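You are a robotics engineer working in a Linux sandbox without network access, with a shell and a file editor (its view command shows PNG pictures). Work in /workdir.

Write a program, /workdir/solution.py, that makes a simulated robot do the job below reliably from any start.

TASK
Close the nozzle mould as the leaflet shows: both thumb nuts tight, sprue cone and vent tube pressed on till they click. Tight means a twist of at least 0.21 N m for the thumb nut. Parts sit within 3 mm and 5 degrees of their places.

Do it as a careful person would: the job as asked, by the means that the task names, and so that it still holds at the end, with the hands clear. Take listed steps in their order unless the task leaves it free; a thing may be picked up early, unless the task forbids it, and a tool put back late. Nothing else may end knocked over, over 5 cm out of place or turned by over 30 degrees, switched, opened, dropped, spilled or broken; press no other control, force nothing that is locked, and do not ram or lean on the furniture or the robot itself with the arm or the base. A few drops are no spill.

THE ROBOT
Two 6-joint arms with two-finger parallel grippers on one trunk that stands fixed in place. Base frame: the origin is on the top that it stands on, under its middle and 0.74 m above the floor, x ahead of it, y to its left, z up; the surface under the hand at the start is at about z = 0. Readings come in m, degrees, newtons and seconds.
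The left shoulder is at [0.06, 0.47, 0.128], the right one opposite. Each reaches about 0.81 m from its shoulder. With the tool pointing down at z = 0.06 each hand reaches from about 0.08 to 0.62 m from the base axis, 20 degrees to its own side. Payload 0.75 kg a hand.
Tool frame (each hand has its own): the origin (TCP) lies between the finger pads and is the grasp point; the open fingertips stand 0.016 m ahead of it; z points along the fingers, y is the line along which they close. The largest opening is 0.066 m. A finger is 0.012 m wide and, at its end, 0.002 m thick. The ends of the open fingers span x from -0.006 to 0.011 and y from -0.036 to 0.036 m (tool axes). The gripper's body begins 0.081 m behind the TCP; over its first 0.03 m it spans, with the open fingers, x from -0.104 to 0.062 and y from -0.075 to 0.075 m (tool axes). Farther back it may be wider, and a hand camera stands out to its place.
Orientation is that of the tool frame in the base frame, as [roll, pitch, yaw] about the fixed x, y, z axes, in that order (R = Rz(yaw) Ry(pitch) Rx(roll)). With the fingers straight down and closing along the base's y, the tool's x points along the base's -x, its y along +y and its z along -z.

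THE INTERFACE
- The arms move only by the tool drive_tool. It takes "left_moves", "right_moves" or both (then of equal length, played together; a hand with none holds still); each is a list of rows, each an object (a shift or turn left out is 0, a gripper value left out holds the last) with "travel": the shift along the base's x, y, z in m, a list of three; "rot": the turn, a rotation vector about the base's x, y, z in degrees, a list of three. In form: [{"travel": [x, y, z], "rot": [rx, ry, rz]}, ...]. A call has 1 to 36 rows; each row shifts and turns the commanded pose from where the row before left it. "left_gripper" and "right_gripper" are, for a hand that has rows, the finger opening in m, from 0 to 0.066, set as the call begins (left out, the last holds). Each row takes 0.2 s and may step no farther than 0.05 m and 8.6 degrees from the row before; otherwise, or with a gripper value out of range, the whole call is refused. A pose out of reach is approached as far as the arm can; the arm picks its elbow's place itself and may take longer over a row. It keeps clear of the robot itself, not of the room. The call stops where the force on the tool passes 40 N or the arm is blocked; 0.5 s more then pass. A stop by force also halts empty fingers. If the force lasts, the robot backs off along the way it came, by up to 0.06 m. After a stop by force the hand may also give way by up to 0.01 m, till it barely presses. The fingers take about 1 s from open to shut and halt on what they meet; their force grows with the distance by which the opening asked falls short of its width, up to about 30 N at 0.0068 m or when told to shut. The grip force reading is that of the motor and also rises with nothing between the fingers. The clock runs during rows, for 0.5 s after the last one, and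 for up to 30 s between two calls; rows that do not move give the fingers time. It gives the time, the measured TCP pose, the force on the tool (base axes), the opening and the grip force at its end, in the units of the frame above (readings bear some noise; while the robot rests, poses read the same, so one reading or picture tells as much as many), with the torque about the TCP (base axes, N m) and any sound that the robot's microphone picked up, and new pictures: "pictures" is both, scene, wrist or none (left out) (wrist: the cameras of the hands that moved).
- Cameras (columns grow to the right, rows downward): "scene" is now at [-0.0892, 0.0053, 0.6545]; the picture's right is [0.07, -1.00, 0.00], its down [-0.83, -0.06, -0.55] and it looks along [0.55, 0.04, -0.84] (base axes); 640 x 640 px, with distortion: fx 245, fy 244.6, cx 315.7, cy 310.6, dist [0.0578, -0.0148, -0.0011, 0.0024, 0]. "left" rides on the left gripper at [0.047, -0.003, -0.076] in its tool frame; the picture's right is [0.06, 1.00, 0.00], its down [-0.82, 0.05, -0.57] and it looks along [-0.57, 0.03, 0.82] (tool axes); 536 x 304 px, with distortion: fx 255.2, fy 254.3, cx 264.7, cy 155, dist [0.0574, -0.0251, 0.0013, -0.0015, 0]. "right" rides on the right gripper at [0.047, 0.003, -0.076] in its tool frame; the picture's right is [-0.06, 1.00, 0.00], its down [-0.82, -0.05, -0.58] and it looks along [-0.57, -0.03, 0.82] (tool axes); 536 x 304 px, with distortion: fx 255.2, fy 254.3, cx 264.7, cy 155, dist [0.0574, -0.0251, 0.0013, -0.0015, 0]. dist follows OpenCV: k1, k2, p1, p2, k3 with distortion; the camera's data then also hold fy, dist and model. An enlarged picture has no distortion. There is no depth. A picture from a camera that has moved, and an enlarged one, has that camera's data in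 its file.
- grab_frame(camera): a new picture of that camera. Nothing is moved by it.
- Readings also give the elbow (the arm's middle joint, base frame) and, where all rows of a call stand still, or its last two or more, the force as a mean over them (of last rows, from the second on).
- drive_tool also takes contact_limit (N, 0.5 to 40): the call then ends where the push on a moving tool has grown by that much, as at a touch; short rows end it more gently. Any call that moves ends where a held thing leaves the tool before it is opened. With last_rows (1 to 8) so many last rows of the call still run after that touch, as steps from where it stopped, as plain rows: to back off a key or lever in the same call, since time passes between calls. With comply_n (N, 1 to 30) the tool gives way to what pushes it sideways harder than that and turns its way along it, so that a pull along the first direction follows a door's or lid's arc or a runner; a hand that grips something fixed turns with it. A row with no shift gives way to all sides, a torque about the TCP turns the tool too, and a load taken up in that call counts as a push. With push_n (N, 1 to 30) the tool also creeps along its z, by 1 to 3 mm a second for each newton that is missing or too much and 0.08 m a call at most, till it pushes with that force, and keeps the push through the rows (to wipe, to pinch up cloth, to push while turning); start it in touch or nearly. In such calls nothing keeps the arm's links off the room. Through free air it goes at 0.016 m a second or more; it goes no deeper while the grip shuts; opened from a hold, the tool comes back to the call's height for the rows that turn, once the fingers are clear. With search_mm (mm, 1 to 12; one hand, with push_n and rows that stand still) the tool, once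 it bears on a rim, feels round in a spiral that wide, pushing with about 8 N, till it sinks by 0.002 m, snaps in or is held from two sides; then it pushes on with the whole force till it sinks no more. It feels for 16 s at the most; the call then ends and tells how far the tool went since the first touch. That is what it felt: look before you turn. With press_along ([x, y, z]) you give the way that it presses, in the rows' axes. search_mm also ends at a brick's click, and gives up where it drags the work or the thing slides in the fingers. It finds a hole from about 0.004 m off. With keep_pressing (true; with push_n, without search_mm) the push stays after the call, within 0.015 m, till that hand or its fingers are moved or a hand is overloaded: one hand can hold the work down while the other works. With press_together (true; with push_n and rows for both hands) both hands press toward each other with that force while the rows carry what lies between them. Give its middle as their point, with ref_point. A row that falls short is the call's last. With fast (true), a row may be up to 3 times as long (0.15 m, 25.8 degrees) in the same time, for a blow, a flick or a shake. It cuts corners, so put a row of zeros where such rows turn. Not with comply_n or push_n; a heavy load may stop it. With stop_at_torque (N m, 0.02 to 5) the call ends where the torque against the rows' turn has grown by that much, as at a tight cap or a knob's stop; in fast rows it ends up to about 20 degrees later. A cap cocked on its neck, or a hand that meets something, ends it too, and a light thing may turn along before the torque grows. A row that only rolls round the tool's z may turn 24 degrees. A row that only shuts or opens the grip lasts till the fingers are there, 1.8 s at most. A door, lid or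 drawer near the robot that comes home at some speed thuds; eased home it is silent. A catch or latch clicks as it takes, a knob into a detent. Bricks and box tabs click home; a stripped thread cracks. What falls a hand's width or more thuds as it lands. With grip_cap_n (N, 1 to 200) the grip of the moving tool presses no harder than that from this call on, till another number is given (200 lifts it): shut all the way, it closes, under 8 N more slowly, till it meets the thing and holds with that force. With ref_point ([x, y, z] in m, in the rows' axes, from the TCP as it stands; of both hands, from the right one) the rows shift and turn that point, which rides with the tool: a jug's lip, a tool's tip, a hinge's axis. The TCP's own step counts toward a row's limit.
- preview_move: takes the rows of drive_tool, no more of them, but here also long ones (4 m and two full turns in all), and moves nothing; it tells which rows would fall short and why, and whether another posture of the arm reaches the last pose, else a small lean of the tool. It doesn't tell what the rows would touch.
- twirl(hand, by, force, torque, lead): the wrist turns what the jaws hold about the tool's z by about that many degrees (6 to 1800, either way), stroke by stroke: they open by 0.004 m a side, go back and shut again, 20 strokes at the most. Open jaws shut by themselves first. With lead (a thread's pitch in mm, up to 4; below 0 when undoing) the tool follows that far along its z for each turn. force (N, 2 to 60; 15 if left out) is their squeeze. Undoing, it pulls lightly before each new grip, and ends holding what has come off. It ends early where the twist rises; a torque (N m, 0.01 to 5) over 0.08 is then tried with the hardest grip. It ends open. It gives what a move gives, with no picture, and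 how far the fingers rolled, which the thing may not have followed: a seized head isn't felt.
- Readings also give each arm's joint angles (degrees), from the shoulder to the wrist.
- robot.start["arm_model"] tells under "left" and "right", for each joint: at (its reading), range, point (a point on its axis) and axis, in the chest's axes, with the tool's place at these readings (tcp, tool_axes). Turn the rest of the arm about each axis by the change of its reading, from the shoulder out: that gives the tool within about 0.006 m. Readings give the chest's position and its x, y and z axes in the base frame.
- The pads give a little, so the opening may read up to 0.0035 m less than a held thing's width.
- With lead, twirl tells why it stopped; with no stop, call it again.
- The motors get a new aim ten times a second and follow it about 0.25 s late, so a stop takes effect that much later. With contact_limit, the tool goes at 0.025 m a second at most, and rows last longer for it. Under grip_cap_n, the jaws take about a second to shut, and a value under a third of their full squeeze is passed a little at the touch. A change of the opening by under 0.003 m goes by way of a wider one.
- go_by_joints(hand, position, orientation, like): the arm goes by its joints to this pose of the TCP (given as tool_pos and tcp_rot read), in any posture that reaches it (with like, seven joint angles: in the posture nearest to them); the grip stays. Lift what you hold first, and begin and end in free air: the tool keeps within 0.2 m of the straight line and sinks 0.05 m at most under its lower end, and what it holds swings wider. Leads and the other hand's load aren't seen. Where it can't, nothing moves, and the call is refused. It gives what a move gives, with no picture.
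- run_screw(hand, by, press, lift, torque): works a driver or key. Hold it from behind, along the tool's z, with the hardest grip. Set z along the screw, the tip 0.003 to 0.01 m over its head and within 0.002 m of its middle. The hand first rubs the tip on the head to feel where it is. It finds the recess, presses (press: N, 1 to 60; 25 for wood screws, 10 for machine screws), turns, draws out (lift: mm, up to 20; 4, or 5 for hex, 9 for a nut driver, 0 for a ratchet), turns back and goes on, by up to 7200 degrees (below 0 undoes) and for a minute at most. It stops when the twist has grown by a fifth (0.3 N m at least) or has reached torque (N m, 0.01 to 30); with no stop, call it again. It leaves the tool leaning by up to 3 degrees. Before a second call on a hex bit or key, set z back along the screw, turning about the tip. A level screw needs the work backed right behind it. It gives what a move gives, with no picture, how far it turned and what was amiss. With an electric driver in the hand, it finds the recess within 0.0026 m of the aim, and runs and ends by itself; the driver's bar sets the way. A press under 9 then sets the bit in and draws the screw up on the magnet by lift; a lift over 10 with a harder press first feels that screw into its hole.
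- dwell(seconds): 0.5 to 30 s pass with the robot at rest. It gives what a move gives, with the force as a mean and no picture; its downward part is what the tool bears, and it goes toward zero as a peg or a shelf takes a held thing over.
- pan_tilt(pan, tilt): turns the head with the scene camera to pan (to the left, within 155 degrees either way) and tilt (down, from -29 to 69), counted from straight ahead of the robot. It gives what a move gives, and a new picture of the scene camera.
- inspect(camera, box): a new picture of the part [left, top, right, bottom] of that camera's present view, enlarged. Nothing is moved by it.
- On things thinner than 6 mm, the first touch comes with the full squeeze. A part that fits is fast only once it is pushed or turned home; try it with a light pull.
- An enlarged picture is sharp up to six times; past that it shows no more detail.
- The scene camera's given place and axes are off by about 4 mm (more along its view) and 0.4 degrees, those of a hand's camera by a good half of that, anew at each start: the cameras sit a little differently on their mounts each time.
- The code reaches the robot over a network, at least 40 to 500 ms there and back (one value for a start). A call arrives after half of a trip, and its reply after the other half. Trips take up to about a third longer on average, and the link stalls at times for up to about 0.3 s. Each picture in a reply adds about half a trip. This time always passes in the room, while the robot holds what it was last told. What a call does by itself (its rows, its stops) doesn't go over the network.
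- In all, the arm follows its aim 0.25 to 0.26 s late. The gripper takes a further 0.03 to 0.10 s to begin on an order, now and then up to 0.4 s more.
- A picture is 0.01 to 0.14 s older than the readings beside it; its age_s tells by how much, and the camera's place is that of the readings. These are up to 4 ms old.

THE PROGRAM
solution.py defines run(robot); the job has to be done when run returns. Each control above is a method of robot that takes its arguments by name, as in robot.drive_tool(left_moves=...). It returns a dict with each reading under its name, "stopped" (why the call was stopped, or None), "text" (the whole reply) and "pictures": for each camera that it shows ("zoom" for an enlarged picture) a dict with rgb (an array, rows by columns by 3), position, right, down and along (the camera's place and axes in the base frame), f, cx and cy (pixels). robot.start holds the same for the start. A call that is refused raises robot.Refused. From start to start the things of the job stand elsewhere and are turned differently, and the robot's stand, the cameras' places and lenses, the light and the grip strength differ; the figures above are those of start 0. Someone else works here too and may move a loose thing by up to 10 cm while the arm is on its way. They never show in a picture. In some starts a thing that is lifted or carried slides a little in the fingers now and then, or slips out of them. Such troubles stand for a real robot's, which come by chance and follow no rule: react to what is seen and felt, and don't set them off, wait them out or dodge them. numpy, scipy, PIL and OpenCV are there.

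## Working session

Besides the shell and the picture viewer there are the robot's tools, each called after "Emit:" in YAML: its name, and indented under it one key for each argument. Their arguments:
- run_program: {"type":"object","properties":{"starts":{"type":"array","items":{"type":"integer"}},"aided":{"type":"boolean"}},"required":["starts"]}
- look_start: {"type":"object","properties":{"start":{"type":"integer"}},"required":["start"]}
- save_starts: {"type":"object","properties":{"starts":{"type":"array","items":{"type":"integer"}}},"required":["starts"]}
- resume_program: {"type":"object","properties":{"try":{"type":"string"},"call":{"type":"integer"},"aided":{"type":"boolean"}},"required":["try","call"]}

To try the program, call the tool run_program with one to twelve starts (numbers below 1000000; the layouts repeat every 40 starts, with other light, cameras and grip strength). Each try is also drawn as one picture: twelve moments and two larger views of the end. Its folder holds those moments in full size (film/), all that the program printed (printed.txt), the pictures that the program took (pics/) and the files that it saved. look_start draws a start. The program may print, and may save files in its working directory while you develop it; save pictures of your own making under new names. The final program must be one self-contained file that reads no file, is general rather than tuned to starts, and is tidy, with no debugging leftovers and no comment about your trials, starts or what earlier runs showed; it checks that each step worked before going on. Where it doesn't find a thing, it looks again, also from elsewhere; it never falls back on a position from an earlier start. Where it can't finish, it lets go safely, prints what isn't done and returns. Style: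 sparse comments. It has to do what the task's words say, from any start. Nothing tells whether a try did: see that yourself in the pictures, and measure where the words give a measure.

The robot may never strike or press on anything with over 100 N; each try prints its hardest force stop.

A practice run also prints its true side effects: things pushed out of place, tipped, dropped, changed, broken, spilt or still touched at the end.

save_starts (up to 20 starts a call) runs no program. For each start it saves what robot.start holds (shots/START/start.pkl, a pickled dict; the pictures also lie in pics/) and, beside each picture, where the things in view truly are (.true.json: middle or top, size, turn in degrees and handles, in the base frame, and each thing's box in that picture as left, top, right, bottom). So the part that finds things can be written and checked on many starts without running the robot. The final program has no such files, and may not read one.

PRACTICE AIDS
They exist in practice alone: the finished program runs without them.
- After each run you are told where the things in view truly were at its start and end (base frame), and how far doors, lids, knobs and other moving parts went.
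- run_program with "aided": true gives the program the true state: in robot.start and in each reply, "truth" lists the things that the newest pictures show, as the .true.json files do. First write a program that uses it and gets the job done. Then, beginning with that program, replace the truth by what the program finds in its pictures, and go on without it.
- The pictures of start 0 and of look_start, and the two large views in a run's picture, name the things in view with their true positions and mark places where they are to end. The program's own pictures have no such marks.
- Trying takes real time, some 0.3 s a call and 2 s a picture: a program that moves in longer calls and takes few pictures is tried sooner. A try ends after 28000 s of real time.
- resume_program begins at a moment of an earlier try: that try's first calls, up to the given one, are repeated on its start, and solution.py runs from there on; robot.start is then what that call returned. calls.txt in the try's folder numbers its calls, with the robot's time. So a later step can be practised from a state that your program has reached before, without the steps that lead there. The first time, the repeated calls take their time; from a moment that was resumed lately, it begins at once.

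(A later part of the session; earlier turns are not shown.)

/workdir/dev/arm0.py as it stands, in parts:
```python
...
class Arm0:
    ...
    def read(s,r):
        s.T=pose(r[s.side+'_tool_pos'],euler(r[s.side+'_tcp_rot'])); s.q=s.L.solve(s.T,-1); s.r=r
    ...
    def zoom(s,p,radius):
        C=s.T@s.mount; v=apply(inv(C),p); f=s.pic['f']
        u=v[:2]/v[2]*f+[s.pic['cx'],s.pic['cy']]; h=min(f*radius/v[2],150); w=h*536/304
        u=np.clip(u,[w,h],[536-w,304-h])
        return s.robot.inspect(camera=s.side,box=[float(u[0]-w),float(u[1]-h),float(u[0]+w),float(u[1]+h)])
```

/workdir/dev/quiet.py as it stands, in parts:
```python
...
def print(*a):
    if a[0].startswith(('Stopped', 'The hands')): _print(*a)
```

Emit:
run_program:
  starts: [1024,1025,1026,1027,1028,1029,1030,1031,1032,1033,1034,1035]
  aided: false

```text
start 1024: the program ran to its end; ended at 1255 s after 474 calls; force stops 0; side effects: none; picture: runs/031_start1024/film.png
truly, at the start (base frame, m): oval core middle [0.272, -0.008, 0.025], turned -4.0 degrees; mould half middle [0.317, 0.408, 0.028], turned -84.0 degrees; flange clip middle [0.459, -0.126, 0.022], turned -97.0 degrees; mould half middle [0.159, 0.234, 0.028], turned 172.0 degrees; flange clip middle [0.531, -0.239, 0.022], turned 160.0 degrees; mould lid middle [0.459, 0.331, 0.01], turned -86.0 degrees; thumb nut middle [0.274, -0.25, 0.008], turned 162.0 degrees; thumb nut middle [0.51, 0.179, 0.008], turned 171.0 degrees; sprue cone middle [0.103, 0.079, 0.019], turned 64.0 degrees; vent tube middle [0.49, -0.167, 0.02], turned 173.0 degrees; mould base plate middle [0.33, 0.15, 0.048], turned -90.0 degrees; leaflet middle [0.655, 0.152, 0.133], turned -89.0 degrees
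truly, at the end (base frame, m): mould half middle [0.303, 0.15, 0.042], turned 90.0 degrees; flange clip middle [0.33, 0.21, 0.036], turned 90.0 degrees; mould half middle [0.357, 0.15, 0.042], turned -90.0 degrees; flange clip middle [0.329, 0.089, 0.036], turned -90.0 degrees; mould lid middle [0.33, 0.15, 0.08], turned -90.0 degrees; thumb nut middle [0.33, 0.071, 0.088], turned 126.0 degrees; thumb nut middle [0.33, 0.228, 0.088], turned -41.0 degrees; sprue cone middle [0.33, 0.17, 0.099], turned 146.0 degrees; vent tube middle [0.33, 0.124, 0.1], turned -74.0 degrees; spoke cross middle [0.39, -0.895, 0.006], turned -45.0 degrees
core: in place
far half: in place
near half: in place
right clip: the clip is not where it was
right clip: in place
left clip: in place
lid: in place
right nut: in place
left nut: the left arm was stopped on its way: stopped in row 9 (left hand): the held thing left the tool; the commanded pose is now the measured one
left nut: in place
right nut: tight at 0.34 N m
left nut: tight at 0.36 N m
sprue cone: clicked on
vent tube: clicked on

start 1025: the program ran to its end; ended at 1269 s after 493 calls; force stops 0; side effects: none; picture: runs/031_start1025/film.png
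truly, at the start (base frame, m): oval core middle [0.295, -0.345, 0.025], turned 74.0 degrees; mould half middle [0.234, 0.32, 0.028], turned -145.0 degrees; flange clip middle [0.42, -0.256, 0.022], turned 43.0 degrees; mould half middle [0.134, 0.114, 0.028], turned 121.0 degrees; flange clip middle [0.282, -0.125, 0.022], turned -149.0 degrees; mould lid middle [0.419, 0.296, 0.01], turned -109.0 degrees; thumb nut middle [0.252, -0.273, 0.008], turned -79.0 degrees; thumb nut middle [0.415, -0.145, 0.008], turned 128.0 degrees; sprue cone middle [0.556, -0.296, 0.019], turned -136.0 degrees; vent tube middle [0.332, -0.138, 0.02], turned 114.0 degrees; casting resin can middle [0.69, 0.6, 0.061], turned -70.0 degrees
truly, at the end (base frame, m): mould half middle [0.304, 0.051, 0.042], turned 90.0 degrees; flange clip middle [0.331, -0.009, 0.036], turned -90.0 degrees; mould half middle [0.357, 0.051, 0.042], turned -90.0 degrees; flange clip middle [0.33, 0.112, 0.036], turned 89.0 degrees; mould lid middle [0.33, 0.05, 0.08], turned -90.0 degrees; thumb nut middle [0.33, -0.028, 0.088], turned -155.0 degrees; thumb nut middle [0.33, 0.129, 0.088], turned 81.0 degrees; sprue cone middle [0.33, 0.07, 0.099], turned -54.0 degrees; vent tube middle [0.33, 0.024, 0.1], turned -65.0 degrees; casting resin can middle [0.69, 0.6, 0.061], turned -70.0 degrees
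core: in place
far half: in place
near half: in place
right clip: in place
left clip: in place
lid: in place
right nut: in place
left nut: the nut is not where it was
left nut: in place
right nut: tight at 0.38 N m
left nut: tight at 0.35 N m
sprue cone: clicked on
vent tube: clicked on

start 1026: the program ran to its end; ended at 1319 s after 476 calls; force stops 0; side effects: none; picture: runs/031_start1026/film.png
truly, at the start (base frame, m): oval core middle [0.176, 0.021, 0.025], turned 85.0 degrees; mould half middle [0.197, 0.226, 0.028], turned -70.0 degrees; flange clip middle [0.383, -0.343, 0.022], turned 94.0 degrees; mould half middle [0.469, 0.051, 0.028], turned 152.0 degrees; flange clip middle [0.392, -0.133, 0.022], turned 123.0 degrees; mould lid middle [0.334, 0.366, 0.01], turned 84.0 degrees; thumb nut middle [0.407, -0.246, 0.008], turned -87.0 degrees; thumb nut middle [0.457, -0.096, 0.008], turned 153.0 degrees; sprue cone middle [0.256, -0.142, 0.019], turned 3.0 degrees; vent tube middle [0.148, -0.18, 0.02], turned -12.0 degrees; mould base plate middle [0.33, 0.05, 0.048], turned -90.0 degrees; leaflet middle [0.649, 0.05, 0.133], turned -90.0 degrees
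truly, at the end (base frame, m): mould half middle [0.303, 0.05, 0.042], turned 90.0 degrees; flange clip middle [0.331, -0.01, 0.036], turned -90.0 degrees; mould half middle [0.357, 0.05, 0.042], turned -90.0 degrees; flange clip middle [0.33, 0.11, 0.036], turned 90.0 degrees; mould lid middle [0.33, 0.049, 0.08], turned -90.0 degrees; thumb nut middle [0.33, -0.029, 0.088], turned -156.0 degrees; thumb nut middle [0.33, 0.128, 0.088], turned -40.0 degrees; sprue cone middle [0.33, 0.069, 0.099], turned 78.0 degrees; vent tube middle [0.33, 0.023, 0.1], turned 113.0 degrees; casting resin can middle [0.69, 0.6, 0.061], turned -70.0 degrees
core: in place
far half: in place
near half: the half is not where it was
near half: in place
right clip: in place
left clip: in place
lid: in place
right nut: in place
left nut: in place
right nut: tight at 0.39 N m
left nut: tight at 0.34 N m
sprue cone: clicked on
vent tube: clicked on

start 1027: the program ran to its end; ended at 1283 s after 426 calls; force stops 0; side effects: none; picture: runs/031_start1027/film.png
truly, at the start (base frame, m): oval core middle [0.351, -0.261, 0.025], turned 130.0 degrees; mould half middle [0.161, 0.311, 0.028], turned -109.0 degrees; flange clip middle [0.463, 0.122, 0.022], turned -83.0 degrees; mould half middle [0.148, 0.09, 0.028], turned -41.0 degrees; flange clip middle [0.472, -0.395, 0.022], turned 175.0 degrees; mould lid middle [0.35, 0.314, 0.01], turned 110.0 degrees; thumb nut middle [0.432, -0.099, 0.008], turned 42.0 degrees; thumb nut middle [0.489, -0.155, 0.008], turned 54.0 degrees; sprue cone middle [0.166, -0.261, 0.019], turned -18.0 degrees; vent tube middle [0.353, -0.187, 0.02], turned -128.0 degrees; mould base plate middle [0.33, 0.05, 0.048], turned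 -90.0 degrees; leaflet middle [0.645, 0.166, 0.133], turned -91.0 degrees
truly, at the end (base frame, m): mould half middle [0.303, 0.05, 0.042], turned 90.0 degrees; flange clip middle [0.331, 0.111, 0.036], turned 90.0 degrees; mould half middle [0.357, 0.05, 0.042], turned -90.0 degrees; flange clip middle [0.331, -0.01, 0.036], turned -90.0 degrees; mould lid middle [0.33, 0.051, 0.08], turned -90.0 degrees; thumb nut middle [0.33, 0.128, 0.088], turned -149.0 degrees; thumb nut middle [0.33, -0.029, 0.088], turned -14.0 degrees; sprue cone middle [0.33, 0.071, 0.099], turned 70.0 degrees; vent tube middle [0.33, 0.025, 0.1], turned -4.0 degrees; casting resin can middle [0.69, 0.6, 0.061], turned -70.0 degrees
core: in place
far half: in place
near half: in place
right clip: in place
left clip: in place
lid: in place
right nut: in place
left nut: in place
right nut: tight at 0.37 N m
left nut: tight at 0.38 N m
sprue cone: clicked on
vent tube: clicked on

start 1028: the program ran to its end; ended at 1090 s after 418 calls; force stops 0; side effects: none; picture: runs/031_start1028/film.png
truly, at the start (base frame, m): oval core middle [0.139, -0.164, 0.025], turned 6.0 degrees; mould half middle [0.26, 0.39, 0.028], turned 5.0 degrees; flange clip middle [0.343, -0.267, 0.022], turned 62.0 degrees; mould half middle [0.404, 0.048, 0.028], turned -101.0 degrees; flange clip middle [0.183, 0.167, 0.022], turned 101.0 degrees; mould lid middle [0.422, 0.3, 0.01], turned -72.0 degrees; thumb nut middle [0.549, -0.094, 0.008], turned 44.0 degrees; thumb nut middle [0.458, -0.118, 0.008], turned 177.0 degrees; sprue cone middle [0.174, 0.045, 0.019], turned 149.0 degrees; vent tube middle [0.207, -0.03, 0.02], turned 94.0 degrees; mould base plate middle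 [0.28, 0.15, 0.048], turned -90.0 degrees; leaflet middle [0.601, 0.163, 0.133], turned -92.0 degrees
truly, at the end (base frame, m): mould half middle [0.253, 0.15, 0.042], turned 90.0 degrees; flange clip middle [0.28, 0.089, 0.036], turned -90.0 degrees; mould half middle [0.307, 0.149, 0.042], turned -90.0 degrees; flange clip middle [0.281, 0.21, 0.036], turned 90.0 degrees; mould lid middle [0.28, 0.151, 0.08], turned -90.0 degrees; thumb nut middle [0.28, 0.228, 0.088], turned -153.0 degrees; thumb nut middle [0.28, 0.071, 0.088], turned 128.0 degrees; sprue cone middle [0.28, 0.171, 0.099], turned -144.0 degrees; vent tube middle [0.28, 0.125, 0.1], turned -152.0 degrees; spoke cross middle [0.34, -0.895, 0.006], turned -45.0 degrees; casting resin can middle [0.64, 0.7, 0.061], turned -70.0 degrees
core: in place
far half: in place
near half: in place
right clip: in place
left clip: in place
lid: in place
right nut: in place
left nut: in place
right nut: tight at 0.34 N m
left nut: tight at 0.35 N m
sprue cone: clicked on
vent tube: clicked on

start 1029: the program ran to its end; ended at 1384 s after 545 calls; force stops 0; side effects: none; picture: runs/031_start1029/film.png
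truly, at the start (base frame, m): oval core middle [0.473, -0.147, 0.025], turned 82.0 degrees; mould half middle [0.162, 0.07, 0.028], turned -117.0 degrees; flange clip middle [0.31, -0.028, 0.022], turned 128.0 degrees; mould half middle [0.436, 0.156, 0.028], turned -84.0 degrees; flange clip middle [0.535, -0.192, 0.022], turned -10.0 degrees; mould lid middle [0.351, 0.359, 0.01], turned 146.0 degrees; thumb nut middle [0.209, -0.209, 0.008], turned 158.0 degrees; thumb nut middle [0.493, -0.027, 0.008], turned -101.0 degrees; sprue cone middle [0.309, -0.1, 0.019], turned 170.0 degrees; vent tube middle [0.363, -0.205, 0.02], turned 115.0 degrees; mould base plate middle [0.33, 0.15, 0.048], turned -90.0 degrees; leaflet middle [0.639, 0.158, 0.133], turned -91.0 degrees
truly, at the end (base frame, m): mould half middle [0.356, 0.149, 0.042], turned -90.0 degrees; flange clip middle [0.329, 0.21, 0.036], turned 90.0 degrees; mould half middle [0.302, 0.15, 0.042], turned 90.0 degrees; flange clip middle [0.329, 0.089, 0.036], turned -90.0 degrees; mould lid middle [0.33, 0.149, 0.08], turned -90.0 degrees; thumb nut middle [0.33, 0.071, 0.088], turned -156.0 degrees; thumb nut middle [0.33, 0.228, 0.088], turned -44.0 degrees; sprue cone middle [0.33, 0.169, 0.099], turned -112.0 degrees; vent tube middle [0.33, 0.123, 0.1], turned -131.0 degrees; spoke cross middle [0.39, -0.895, 0.006], turned -45.0 degrees
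core: the core slipped out
core: in place
far half: in place
near half: in place
right clip: the clip is not where it was
right clip: in place
left clip: in place
lid: in place
right nut: in place
left nut: in place
right nut: tight at 0.36 N m
left nut: tight at 0.36 N m
sprue cone: clicked on
vent tube: clicked on

start 1030: the program ran to its end; ended at 1161 s after 422 calls; force stops 0; side effects: none; picture: runs/031_start1030/film.png
truly, at the start (base frame, m): oval core middle [0.391, -0.288, 0.025], turned 0.0 degrees; mould half middle [0.158, 0.302, 0.028], turned 118.0 degrees; flange clip middle [0.169, 0.16, 0.022], turned -90.0 degrees; mould half middle [0.409, 0.146, 0.028], turned 101.0 degrees; flange clip middle [0.426, -0.018, 0.022], turned -134.0 degrees; mould lid middle [0.376, 0.422, 0.01], turned 61.0 degrees; thumb nut middle [0.254, 0.275, 0.008], turned 102.0 degrees; thumb nut middle [0.235, -0.051, 0.008], turned -16.0 degrees; sprue cone middle [0.387, -0.094, 0.019], turned -94.0 degrees; vent tube middle [0.311, -0.158, 0.02], turned -101.0 degrees; mould base plate middle [0.28, 0.1, 0.048], turned -90.0 degrees; leaflet middle [0.578, 0.102, 0.133], turned -87.0 degrees
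truly, at the end (base frame, m): mould half middle [0.253, 0.1, 0.042], turned 89.0 degrees; flange clip middle [0.281, 0.16, 0.036], turned 90.0 degrees; mould half middle [0.307, 0.1, 0.042], turned -91.0 degrees; flange clip middle [0.279, 0.039, 0.036], turned -90.0 degrees; mould lid middle [0.28, 0.1, 0.08], turned -90.0 degrees; thumb nut middle [0.28, 0.178, 0.088], turned 31.0 degrees; thumb nut middle [0.28, 0.021, 0.088], turned 22.0 degrees; sprue cone middle [0.28, 0.12, 0.099], turned -24.0 degrees; vent tube middle [0.28, 0.074, 0.1], turned 12.0 degrees; casting resin can middle [0.64, 0.65, 0.061], turned -70.0 degrees; spoke cross middle [0.34, -0.945, 0.006], turned -45.0 degrees
core: in place
far half: in place
near half: in place
right clip: in place
left clip: in place
lid: in place
right nut: in place
left nut: in place
right nut: tight at 0.36 N m
left nut: tight at 0.37 N m
sprue cone: clicked on
vent tube: clicked on

start 1031: the program ran to its end; ended at 1237 s after 469 calls; force stops 0; side effects: none; picture: runs/031_start1031/film.png
truly, at the start (base frame, m): oval core middle [0.408, -0.076, 0.025], turned 16.0 degrees; mould half middle [0.082, 0.113, 0.028], turned 27.0 degrees; flange clip middle [0.304, -0.177, 0.022], turned -124.0 degrees; mould half middle [0.174, 0.332, 0.028], turned -39.0 degrees; flange clip middle [0.202, -0.247, 0.022], turned 122.0 degrees; mould lid middle [0.398, 0.248, 0.01], turned -91.0 degrees; thumb nut middle [0.28, -0.051, 0.008], turned 15.0 degrees; thumb nut middle [0.263, -0.282, 0.008], turned -109.0 degrees; sprue cone middle [0.158, -0.163, 0.019], turned 42.0 degrees; vent tube middle [0.211, -0.081, 0.02], turned 80.0 degrees; mould base plate middle [0.28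, 0.15, 0.048], turned -90.0 degrees; leaflet middle [0.559, 0.238, 0.133], turned -85.0 degrees
truly, at the end (base frame, m): mould half middle [0.307, 0.15, 0.042], turned -91.0 degrees; flange clip middle [0.281, 0.211, 0.036], turned 90.0 degrees; mould half middle [0.253, 0.15, 0.042], turned 90.0 degrees; flange clip middle [0.279, 0.089, 0.036], turned -90.0 degrees; mould lid middle [0.28, 0.15, 0.08], turned -90.0 degrees; thumb nut middle [0.28, 0.228, 0.088], turned 62.0 degrees; thumb nut middle [0.28, 0.071, 0.088], turned -125.0 degrees; sprue cone middle [0.28, 0.17, 0.099], turned 129.0 degrees; vent tube middle [0.28, 0.124, 0.1], turned -158.0 degrees; spoke cross middle [0.34, -0.895, 0.006], turned -45.0 degrees; casting resin can middle [0.64, 0.7, 0.061], turned -70.0 degrees
core: the core is not where it was
core: in place
far half: in place
near half: in place
right clip: in place
left clip: in place
lid: in place
right nut: in place
left nut: in place
right nut: tight at 0.37 N m
left nut: tight at 0.35 N m
sprue cone: clicked on
vent tube: clicked on

start 1032: the program ran to its end; ended at 1069 s after 425 calls; force stops 0; side effects: none; picture: runs/031_start1032/film.png
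truly, at the start (base frame, m): oval core middle [0.49, 0.049, 0.025], turned -88.0 degrees; mould half middle [0.185, 0.111, 0.028], turned 32.0 degrees; flange clip middle [0.146, -0.002, 0.022], turned -83.0 degrees; mould half middle [0.274, 0.391, 0.028], turned 116.0 degrees; flange clip middle [0.186, -0.204, 0.022], turned 22.0 degrees; mould lid middle [0.456, 0.418, 0.01], turned -95.0 degrees; thumb nut middle [0.42, -0.005, 0.008], turned -5.0 degrees; thumb nut middle [0.216, -0.029, 0.008], turned -42.0 degrees; sprue cone middle [0.547, -0.217, 0.019], turned -10.0 degrees; vent tube middle [0.424, -0.085, 0.02], turned 167.0 degrees; mould base plate middle [0.33, 0.15, 0.048], turned -90.0 degrees; leaflet middle [0.643, 0.208, 0.133], turned -85.0 degrees
truly, at the end (base frame, m): mould half middle [0.357, 0.15, 0.042], turned -90.0 degrees; flange clip middle [0.33, 0.211, 0.036], turned 90.0 degrees; mould half middle [0.303, 0.15, 0.042], turned 90.0 degrees; flange clip middle [0.33, 0.089, 0.036], turned -90.0 degrees; mould lid middle [0.329, 0.15, 0.08], turned -90.0 degrees; thumb nut middle [0.33, 0.228, 0.088], turned 64.0 degrees; thumb nut middle [0.33, 0.071, 0.088], turned -13.0 degrees; sprue cone middle [0.329, 0.17, 0.099], turned 73.0 degrees; vent tube middle [0.329, 0.124, 0.1], turned -72.0 degrees; spoke cross middle [0.39, -0.895, 0.006], turned -45.0 degrees; casting resin can middle [0.69, 0.7, 0.061], turned -70.0 degrees
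core: in place
far half: in place
near half: in place
right clip: in place
left clip: in place
lid: in place
right nut: in place
left nut: in place
right nut: tight at 0.37 N m
left nut: tight at 0.37 N m
sprue cone: clicked on
vent tube: clicked on

start 1033: the program ran to its end; ended at 1417 s after 487 calls; force stops 0; side effects: none; picture: runs/031_start1033/film.png
truly, at the start (base frame, m): oval core middle [0.174, 0.179, 0.025], turned -6.0 degrees; mould half middle [0.214, 0.388, 0.028], turned 16.0 degrees; flange clip middle [0.367, -0.284, 0.022], turned 18.0 degrees; mould half middle [0.445, 0.231, 0.028], turned -83.0 degrees; flange clip middle [0.315, -0.104, 0.022], turned 127.0 degrees; mould lid middle [0.591, 0.385, 0.01], turned -6.0 degrees; thumb nut middle [0.211, -0.121, 0.008], turned -73.0 degrees; thumb nut middle [0.438, -0.083, 0.008], turned 83.0 degrees; sprue cone middle [0.208, 0.077, 0.019], turned 176.0 degrees; vent tube middle [0.482, 0.065, 0.02], turned -166.0 degrees; mould base plate middle [0.33, 0.15, 0.048], turned -90.0 degrees; leaflet middle [0.64, 0.078, 0.133], turned -95.0 degrees
truly, at the end (base frame, m): mould half middle [0.303, 0.149, 0.042], turned 90.0 degrees; flange clip middle [0.33, 0.089, 0.036], turned -90.0 degrees; mould half middle [0.357, 0.15, 0.042], turned -90.0 degrees; flange clip middle [0.331, 0.209, 0.036], turned 90.0 degrees; mould lid middle [0.329, 0.149, 0.08], turned -90.0 degrees; thumb nut middle [0.33, 0.071, 0.088], turned -17.0 degrees; thumb nut middle [0.33, 0.228, 0.088], turned 61.0 degrees; sprue cone middle [0.329, 0.169, 0.099], turned -113.0 degrees; vent tube middle [0.329, 0.123, 0.1], turned -89.0 degrees; spoke cross middle [0.39, -0.895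, 0.006], turned -45.0 degrees
core: in place
far half: in place
near half: in place
right clip: in place
left clip: the clip is not where it was
left clip: in place
lid: in place
right nut: in place
left nut: the left arm was stopped on its way: stopped in row 9 (left hand): the held thing left the tool; the commanded pose is now the measured one
left nut: in place
right nut: tight at 0.37 N m
left nut: tight at 0.36 N m
sprue cone: clicked on
vent tube: clicked on

start 1034: the program ran to its end; ended at 1479 s after 538 calls; force stops 0; side effects: none; picture: runs/031_start1034/film.png
truly, at the start (base frame, m): oval core middle [0.442, -0.032, 0.025], turned -42.0 degrees; mould half middle [0.286, 0.476, 0.028], turned 153.0 degrees; flange clip middle [0.438, 0.117, 0.022], turned 49.0 degrees; mould half middle [0.122, 0.233, 0.028], turned 70.0 degrees; flange clip middle [0.371, -0.165, 0.022], turned 176.0 degrees; mould lid middle [0.506, 0.326, 0.01], turned 99.0 degrees; thumb nut middle [0.529, 0.08, 0.008], turned -61.0 degrees; thumb nut middle [0.295, -0.276, 0.008], turned -110.0 degrees; sprue cone middle [0.536, -0.102, 0.019], turned 37.0 degrees; vent tube middle [0.219, 0.054, 0.02], turned 17.0 degrees; mould base plate middle [0.33, 0.15, 0.048], turned -90.0 degrees; leaflet middle [0.664, 0.16, 0.133], turned -90.0 degrees
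truly, at the end (base frame, m): mould half middle [0.303, 0.149, 0.042], turned 89.0 degrees; flange clip middle [0.332, 0.211, 0.036], turned 90.0 degrees; mould half middle [0.357, 0.149, 0.042], turned -91.0 degrees; flange clip middle [0.329, 0.089, 0.036], turned -90.0 degrees; mould lid middle [0.33, 0.15, 0.08], turned -90.0 degrees; thumb nut middle [0.33, 0.228, 0.088], turned -39.0 degrees; thumb nut middle [0.33, 0.071, 0.088], turned -13.0 degrees; sprue cone middle [0.33, 0.17, 0.099], turned 124.0 degrees; vent tube middle [0.33, 0.124, 0.1], turned 126.0 degrees; spoke cross middle [0.39, -0.895, 0.006], turned -45.0 degrees
core: the left arm was stopped on its way: stopped in row 9 (left hand): the held thing left the tool; the commanded pose is now the measured one
core: in place
far half: in place
near half: in place
right clip: in place
left clip: in place
lid: in place
right nut: in place
left nut: in place
right nut: tight at 0.35 N m
left nut: tight at 0.35 N m
sprue cone: clicked on
vent tube: clicked on

start 1035: the program ran to its end; ended at 1123 s after 455 calls; force stops 0; side effects: none; picture: runs/031_start1035/film.png
truly, at the start (base frame, m): oval core middle [0.465, 0.057, 0.025], turned 154.0 degrees; mould half middle [0.213, 0.237, 0.028], turned -81.0 degrees; flange clip middle [0.486, -0.092, 0.022], turned 178.0 degrees; mould half middle [0.35, 0.281, 0.028], turned -68.0 degrees; flange clip middle [0.187, -0.253, 0.022], turned 119.0 degrees; mould lid middle [0.489, 0.219, 0.01], turned -90.0 degrees; thumb nut middle [0.427, 0.168, 0.008], turned 128.0 degrees; thumb nut middle [0.342, -0.148, 0.008], turned -63.0 degrees; sprue cone middle [0.134, -0.115, 0.019], turned 96.0 degrees; vent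 tube middle [0.29, -0.105, 0.02], turned -180.0 degrees; mould base plate middle [0.33, 0.05, 0.048], turned -90.0 degrees; leaflet middle [0.638, 0.018, 0.133], turned -89.0 degrees
truly, at the end (base frame, m): mould half middle [0.357, 0.05, 0.042], turned -90.0 degrees; flange clip middle [0.33, 0.111, 0.036], turned 90.0 degrees; mould half middle [0.303, 0.05, 0.042], turned 91.0 degrees; flange clip middle [0.331, -0.01, 0.036], turned -90.0 degrees; mould lid middle [0.33, 0.051, 0.08], turned -90.0 degrees; thumb nut middle [0.33, 0.128, 0.088], turned 135.0 degrees; thumb nut middle [0.33, -0.029, 0.088], turned -160.0 degrees; sprue cone middle [0.33, 0.071, 0.099], turned 168.0 degrees; vent tube middle [0.33, 0.025, 0.1], turned 17.0 degrees; casting resin can middle [0.69, 0.6, 0.061], turned -70.0 degrees
core: in place
far half: the half is not where it was
far half: in place
near half: in place
right clip: in place
left clip: in place
lid: in place
right nut: in place
left nut: in place
right nut: tight at 0.34 N m
left nut: tight at 0.38 N m
sprue cone: clicked on
vent tube: clicked on
```

Emit:
run_program:
  starts: [1036,1037,1038,1039]
  aided: false

```text
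start 1036: the program ran to its end; ended at 1241 s after 478 calls; force stops 0; side effects: none; picture: runs/032_start1036/film.png
truly, at the start (base frame, m): oval core middle [0.497, 0.12, 0.025], turned -135.0 degrees; mould half middle [0.13, 0.161, 0.028], turned -64.0 degrees; flange clip middle [0.45, 0.235, 0.022], turned -150.0 degrees; mould half middle [0.391, 0.376, 0.028], turned 77.0 degrees; flange clip middle [0.436, -0.159, 0.022], turned 100.0 degrees; mould lid middle [0.246, 0.434, 0.01], turned 126.0 degrees; thumb nut middle [0.335, -0.086, 0.008], turned 109.0 degrees; thumb nut middle [0.465, 0.0, 0.008], turned 155.0 degrees; sprue cone middle [0.149, -0.073, 0.019], turned -37.0 degrees; vent tube middle [0.286, -0.066, 0.02], turned 140.0 degrees; mould base plate middle [0.33, 0.15, 0.048], turned -90.0 degrees; leaflet middle [0.657, 0.065, 0.133], turned -91.0 degrees
truly, at the end (base frame, m): mould half middle [0.356, 0.149, 0.042], turned -91.0 degrees; flange clip middle [0.33, 0.209, 0.036], turned 89.0 degrees; mould half middle [0.302, 0.15, 0.042], turned 89.0 degrees; flange clip middle [0.328, 0.088, 0.036], turned -91.0 degrees; mould lid middle [0.329, 0.149, 0.08], turned -90.0 degrees; thumb nut middle [0.328, 0.071, 0.088], turned 167.0 degrees; thumb nut middle [0.33, 0.228, 0.088], turned 173.0 degrees; sprue cone middle [0.33, 0.169, 0.099], turned 41.0 degrees; vent tube middle [0.329, 0.123, 0.1], turned -97.0 degrees; spoke cross middle [0.39, -0.895, 0.006], turned -45.0 degrees
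core: in place
far half: in place
near half: in place
right clip: in place
left clip: the clip slipped out
left clip: in place
lid: in place
right nut: in place
left nut: in place
right nut: tight at 0.43 N m
left nut: tight at 0.39 N m
sprue cone: clicked on
vent tube: clicked on

start 1037: the program ran to its end; ended at 1114 s after 431 calls; force stops 0; side effects: none; picture: runs/032_start1037/film.png
truly, at the start (base frame, m): oval core middle [0.237, 0.104, 0.025], turned -106.0 degrees; mould half middle [0.144, 0.289, 0.028], turned -136.0 degrees; flange clip middle [0.223, -0.273, 0.022], turned 89.0 degrees; mould half middle [0.403, 0.363, 0.028], turned -106.0 degrees; flange clip middle [0.249, -0.191, 0.022], turned 148.0 degrees; mould lid middle [0.469, 0.065, 0.01], turned -72.0 degrees; thumb nut middle [0.275, -0.116, 0.008], turned 157.0 degrees; thumb nut middle [0.366, -0.222, 0.008], turned -84.0 degrees; sprue cone middle [0.265, -0.047, 0.019], turned 101.0 degrees; vent tube middle [0.359, -0.009, 0.02], turned -62.0 degrees; mould base plate middle [0.33, 0.15, 0.048], turned -90.0 degrees; leaflet middle [0.653, 0.119, 0.133], turned -89.0 degrees
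truly, at the end (base frame, m): mould half middle [0.357, 0.15, 0.042], turned -90.0 degrees; flange clip middle [0.329, 0.089, 0.036], turned -90.0 degrees; mould half middle [0.303, 0.15, 0.042], turned 90.0 degrees; flange clip middle [0.331, 0.21, 0.036], turned 90.0 degrees; mould lid middle [0.33, 0.15, 0.08], turned -90.0 degrees; thumb nut middle [0.33, 0.228, 0.088], turned -152.0 degrees; thumb nut middle [0.33, 0.071, 0.088], turned -99.0 degrees; sprue cone middle [0.329, 0.17, 0.099], turned -180.0 degrees; vent tube middle [0.33, 0.124, 0.1], turned 94.0 degrees; spoke cross middle [0.39, -0.895, 0.006], turned -45.0 degrees
core: in place
far half: in place
near half: in place
right clip: in place
left clip: in place
lid: in place
right nut: in place
left nut: in place
right nut: tight at 0.38 N m
left nut: tight at 0.38 N m
sprue cone: clicked on
vent tube: clicked on

start 1038: the program ran to its end; ended at 1180 s after 463 calls; force stops 0; side effects: none; picture: runs/032_start1038/film.png
truly, at the start (base frame, m): oval core middle [0.281, -0.031, 0.025], turned -3.0 degrees; mould half middle [0.194, 0.217, 0.028], turned 134.0 degrees; flange clip middle [0.403, -0.162, 0.022], turned -99.0 degrees; mould half middle [0.364, 0.513, 0.028], turned 138.0 degrees; flange clip middle [0.432, -0.059, 0.022], turned 175.0 degrees; mould lid middle [0.435, 0.197, 0.01], turned -86.0 degrees; thumb nut middle [0.159, 0.11, 0.008], turned 47.0 degrees; thumb nut middle [0.311, -0.224, 0.008], turned -178.0 degrees; sprue cone middle [0.486, -0.052, 0.019], turned 12.0 degrees; vent tube middle [0.079, 0.124, 0.02], turned -165.0 degrees; mould base plate middle [0.33, 0.15, 0.048], turned -90.0 degrees; leaflet middle [0.644,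 0.148, 0.133], turned -89.0 degrees
truly, at the end (base frame, m): mould half middle [0.356, 0.149, 0.042], turned -90.0 degrees; flange clip middle [0.328, 0.09, 0.036], turned -90.0 degrees; mould half middle [0.302, 0.15, 0.042], turned 90.0 degrees; flange clip middle [0.331, 0.211, 0.036], turned 90.0 degrees; mould lid middle [0.329, 0.149, 0.08], turned -90.0 degrees; thumb nut middle [0.33, 0.228, 0.088], turned 98.0 degrees; thumb nut middle [0.329, 0.071, 0.088], turned -121.0 degrees; sprue cone middle [0.33, 0.169, 0.099], turned 69.0 degrees; vent tube middle [0.329, 0.123, 0.1], turned -43.0 degrees; spoke cross middle [0.39, -0.895, 0.006], turned -45.0 degrees
core: in place
far half: in place
near half: in place
right clip: the clip slipped out
right clip: in place
left clip: in place
lid: in place
right nut: in place
left nut: in place
right nut: tight at 0.41 N m
left nut: tight at 0.36 N m
sprue cone: clicked on
vent tube: clicked on

start 1039: the program ran to its end; ended at 1499 s after 533 calls; force stops 0; side effects: none; picture: runs/032_start1039/film.png
truly, at the start (base frame, m): oval core middle [0.23, -0.298, 0.025], turned -135.0 degrees; mould half middle [0.259, 0.403, 0.028], turned 3.0 degrees; flange clip middle [0.36, -0.101, 0.022], turned 116.0 degrees; mould half middle [0.445, 0.167, 0.028], turned 84.0 degrees; flange clip middle [0.075, -0.157, 0.022], turned 55.0 degrees; mould lid middle [0.471, 0.459, 0.01], turned 36.0 degrees; thumb nut middle [0.127, 0.058, 0.008], turned -38.0 degrees; thumb nut middle [0.35, -0.028, 0.008], turned 45.0 degrees; sprue cone middle [0.438, -0.07, 0.019], turned -77.0 degrees; vent tube middle [0.303, -0.038, 0.02], turned -176.0 degrees; mould base plate middle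 [0.33, 0.15, 0.048], turned -90.0 degrees; leaflet middle [0.605, 0.09, 0.133], turned -92.0 degrees
truly, at the end (base frame, m): mould half middle [0.303, 0.15, 0.042], turned 90.0 degrees; flange clip middle [0.331, 0.21, 0.036], turned 90.0 degrees; mould half middle [0.357, 0.149, 0.042], turned -90.0 degrees; flange clip middle [0.33, 0.089, 0.036], turned -90.0 degrees; mould lid middle [0.329, 0.15, 0.08], turned -90.0 degrees; thumb nut middle [0.33, 0.228, 0.088], turned -68.0 degrees; thumb nut middle [0.33, 0.071, 0.088], turned 59.0 degrees; sprue cone middle [0.329, 0.17, 0.099], turned 0.0 degrees; vent tube middle [0.329, 0.124, 0.1], turned -62.0 degrees; spoke cross middle [0.39, -0.895, 0.006], turned -45.0 degrees
core: in place
far half: in place
near half: in place
right clip: in place
left clip: the left arm was stopped on its way: stopped in row 8 (left hand): the held thing left the tool; the commanded pose is now the measured one
left clip: in place
lid: in place
right nut: the right nut does not go on
right nut: in place
left nut: in place
right nut: tight at 0.36 N m
left nut: tight at 0.35 N m
sprue cone: clicked on
vent tube: clicked on
```

```bash
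cd /workdir && cmp solution.py old/solution_029.py && echo same && R="runs/029_* runs/030_* runs/031_* runs/032_*" && python3 - <<'E'
import glob,re,cv2,numpy as np,json
ds=sorted(sum((glob.glob(f'runs/{r}_start*') for r in('029','030','031','032')),[]))
sl=[len(re.findall('slipped out|left the tool',open(d+'/printed.txt').read())) for d in ds]
mv=[len(re.findall('not where it was',open(d+'/printed.txt').read())) for d in ds]
tq=[float(x) for d in ds for x in re.findall(r'tight at ([\d.]+)',open(d+'/printed.txt').read())]
print(len(ds),'slips',sum(sl),'in',sum(s>0 for s in sl),'moved',sum(mv),sum(m>0 for m in mv),'tq',len(tq),min(tq),max(tq), 'clicks',sum(open(d+'/printed.txt').read().count('clicked') for d in ds))
L=[]
for d in ds[12:]:
    f=sorted(glob.glob(d+'/pics/*zoom.png'),key=lambda f:int(f.split('/')[-1].split('_')[0]))[-1]
    im=cv2.resize(cv2.imread(f),(280,280))[60:240,20:260].copy();cv2.putText(im,d[-4:],(4,16),0,0.5,(0,255,255),1);L.append(im)
while len(L)%6:L.append(L[0]*0)
cv2.imwrite('/tmp/m_end.png',np.vstack([np.hstack(L[i:i+6]) for i in range(0,len(L),6)]))
d=ds[-1]
for f in sorted(glob.glob(d+'/pics/*.json'))[255:350]:
    j=json.load(open(f));print(f.split('/')[-1][:-5],np.round(j.get('position',[0]),3).tolist() if 'zoom' not in f else '',end='; ')
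E
```

```text
same
40 slips 26 in 17 moved 17 17 tq 80 0.34 0.53 clicks 80
473_zoom ; 476_left [0.288, 0.035, 0.213]; 477_left [0.288, 0.036, 0.183]; 478_left [0.288, 0.036, 0.182]; 508_left [0.355, 0.106, 0.286]; 509_left [0.355, 0.106, 0.288]; 510_zoom ; 514_left [0.316, 0.177, 0.21]; 515_left [0.316, 0.178, 0.181]; 529_left [0.287, 0.196, 0.283]; 530_left [0.287, 0.196, 0.284]; 531_zoom ; 534_right [0.398, -0.093, 0.167]; 535_right [0.402, -0.094, 0.134]; 536_right [0.401, -0.095, 0.116]; 538_right [0.4, -0.094, 0.184]; 540_right [0.155, 0.02, 0.184]; 542_right [0.16, 0.02, 0.127]; 545_right [0.159, 0.02, 0.177]; 550_left [0.172, 0.08, 0.174]; 551_left [0.173, 0.08, 0.14]; 552_left [0.173, 0.08, 0.12]; 554_left [0.174, 0.081, 0.189]; 556_left [0.28, 0.163, 0.233]; 557_left [0.28, 0.165, 0.223]; 558_left [0.28, 0.166, 0.216]; 559_left [0.281, 0.166, 0.204]; 560_left [0.281, 0.166, 0.201]; 562_left [0.281, 0.167, 0.307]; 563_left [0.281, 0.168, 0.31]; 564_zoom ; 568_left [0.278, 0.001, 0.18]; 569_left [0.28, -0.002, 0.145]; 570_left [0.28, -0.002, 0.119]; 571_left [0.28, -0.001, 0.114]; 572_left [0.28, -0.001, 0.114]; 574_left [0.28, 0.0, 0.182]; 576_left [0.292, 0.089, 0.232]; 577_left [0.292, 0.09, 0.219]; 578_left [0.293, 0.089, 0.209]; 579_left [0.293, 0.088, 0.198]; 580_left [0.292, 0.089, 0.196]; 582_left [0.292, 0.092, 0.3]; 583_left [0.292, 0.092, 0.301]; 584_zoom ; 586_left [0.291, 0.093, 0.332]; 588_right [0.237, -0.598, 0.353]; 
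```

View /tmp/m_end.png

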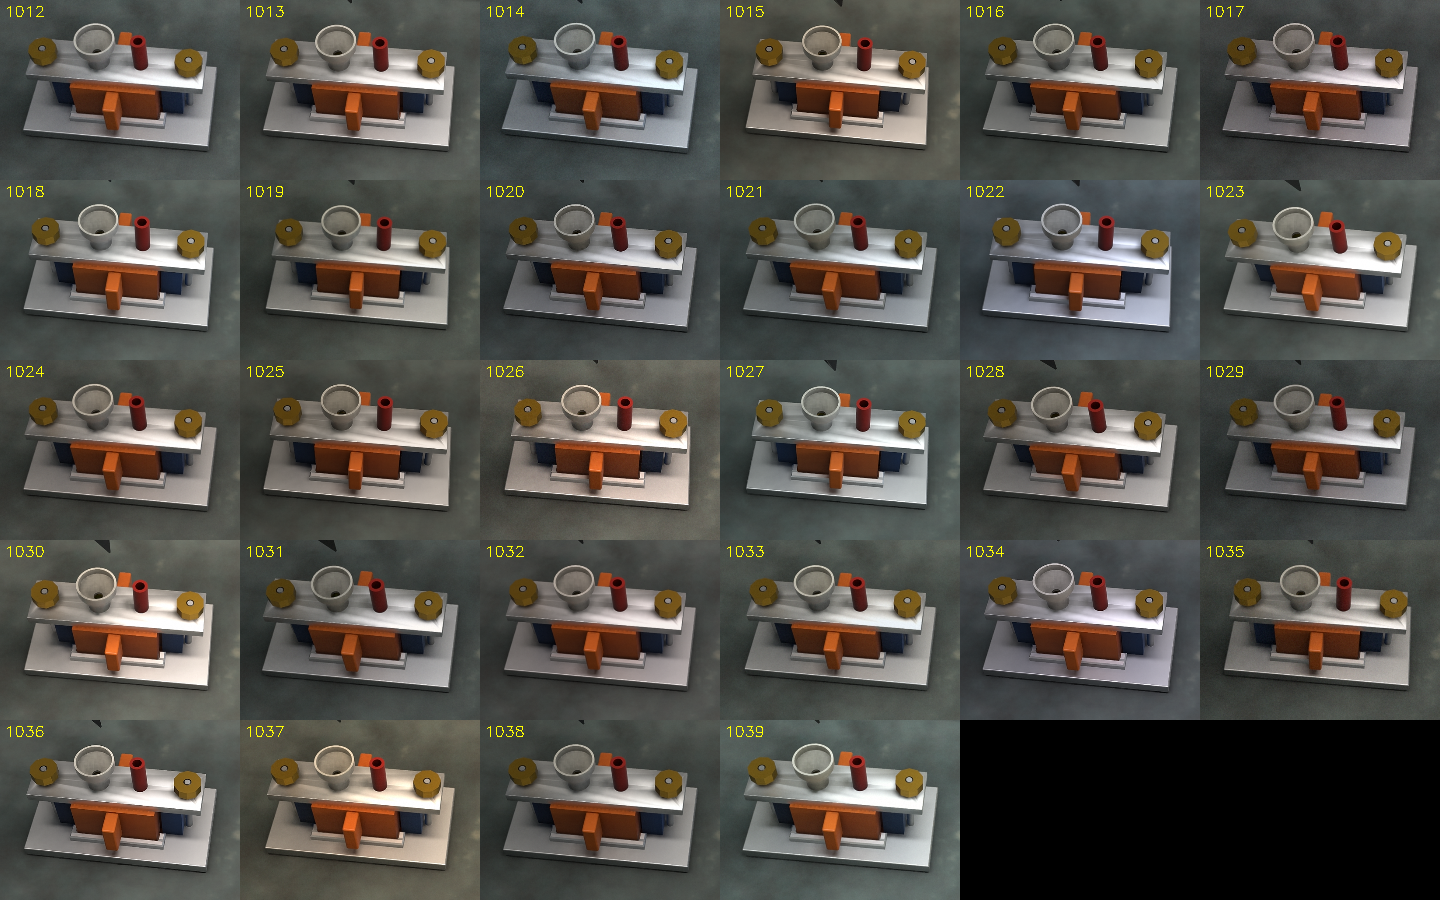

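```bash
cd /workdir && python3 - <<'E'
import glob,re,cv2,numpy as np,json
d='runs/032_start1039'
fs=[f for f in sorted(glob.glob(d+'/pics/*.json')) if 255<int(f.split('/')[-1][:3])<345 and ('left' in f or 'right' in f)]
for f in fs:
    j=json.load(open(f));print(f.split('/')[-1][:-5],np.round(j['position'],4).tolist(),end='; ')
L=[]
for f in fs[::3][:20]:
    im=cv2.resize(cv2.imread(f[:-4]+'png'),(375,213));cv2.putText(im,f.split('/')[-1][:-5],(4,16),0,0.5,(0,255,255),1);L.append(im)
while len(L)%4:L.append(L[0]*0)
cv2.imwrite('/tmp/m.png',np.vstack([np.hstack(L[i:i+4]) for i in range(0,len(L),4)]))
E
```

```text
256_left [0.3242, 0.1637, 0.2427]; 257_left [0.3241, 0.1633, 0.244]; 261_left [0.4326, 0.431, 0.1563]; 262_left [0.4319, 0.4334, 0.118]; 263_left [0.4343, 0.4334, 0.0927]; 265_left [0.4321, 0.4337, 0.1631]; 267_left [0.3223, 0.1885, 0.2107]; 268_left [0.3232, 0.1896, 0.2057]; 270_left [0.3237, 0.1889, 0.196]; 272_left [0.3234, 0.1898, 0.1806]; 275_left [0.3231, 0.1897, 0.1809]; 277_left [0.3232, 0.1894, 0.1789]; 279_left [0.3234, 0.1889, 0.1651]; 282_left [0.3234, 0.1878, 0.2718]; 283_left [0.3232, 0.1878, 0.2723]; 287_left [0.2999, -0.0544, 0.1571]; 288_left [0.3026, -0.055, 0.1184]; 289_left [0.3025, -0.0558, 0.1046]; 291_left [0.3018, -0.0547, 0.101]; 293_left [0.3019, -0.0536, 0.1722]; 295_left [0.2775, 0.0639, 0.2134]; 296_left [0.2765, 0.0651, 0.2041]; 297_left [0.2758, 0.0657, 0.1972]; 298_left [0.278, 0.0673, 0.1942]; 299_left [0.2748, 0.0668, 0.2015]; 300_left [0.2758, 0.0658, 0.1995]; 301_left [0.2761, 0.0657, 0.1939]; 302_left [0.2761, 0.0667, 0.2041]; 303_left [0.2761, 0.0653, 0.2005]; 304_left [0.2761, 0.0654, 0.1937]; 306_left [0.2756, 0.0656, 0.2042]; 307_left [0.2756, 0.0658, 0.1988]; 308_left [0.2764, 0.0653, 0.1935]; 309_left [0.2756, 0.0652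, 0.2044]; 310_left [0.2754, 0.065, 0.1987]; 311_left [0.2756, 0.0631, 0.1938]; 312_left [0.2745, 0.0652, 0.205]; 313_left [0.2754, 0.0641, 0.2026]; 314_left [0.2776, 0.0638, 0.1941]; 315_left [0.2762, 0.0651, 0.2032]; 316_left [0.2761, 0.0642, 0.2011]; 317_left [0.274, 0.0633, 0.1935]; 318_left [0.2736, 0.0629, 0.2312]; 324_left [0.1545, 0.0394, 0.1646]; 326_right [0.2381, -0.5975, 0.3485]; 339_left [0.2401, 0.1336, 0.2238]; 341_left [0.1153, 0.0878, 0.2215]; 
```

View /tmp/m.png

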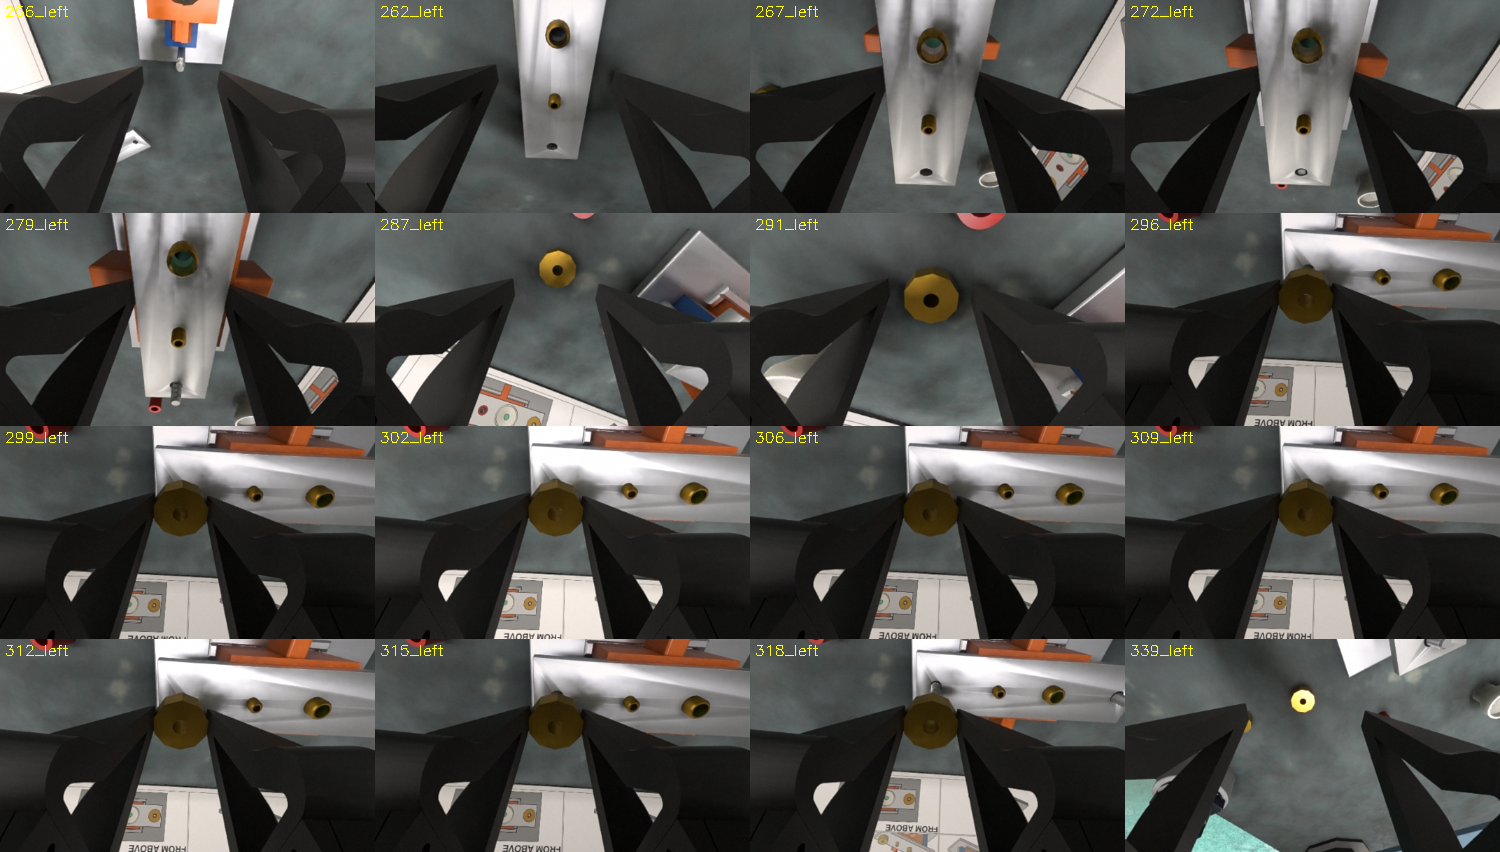

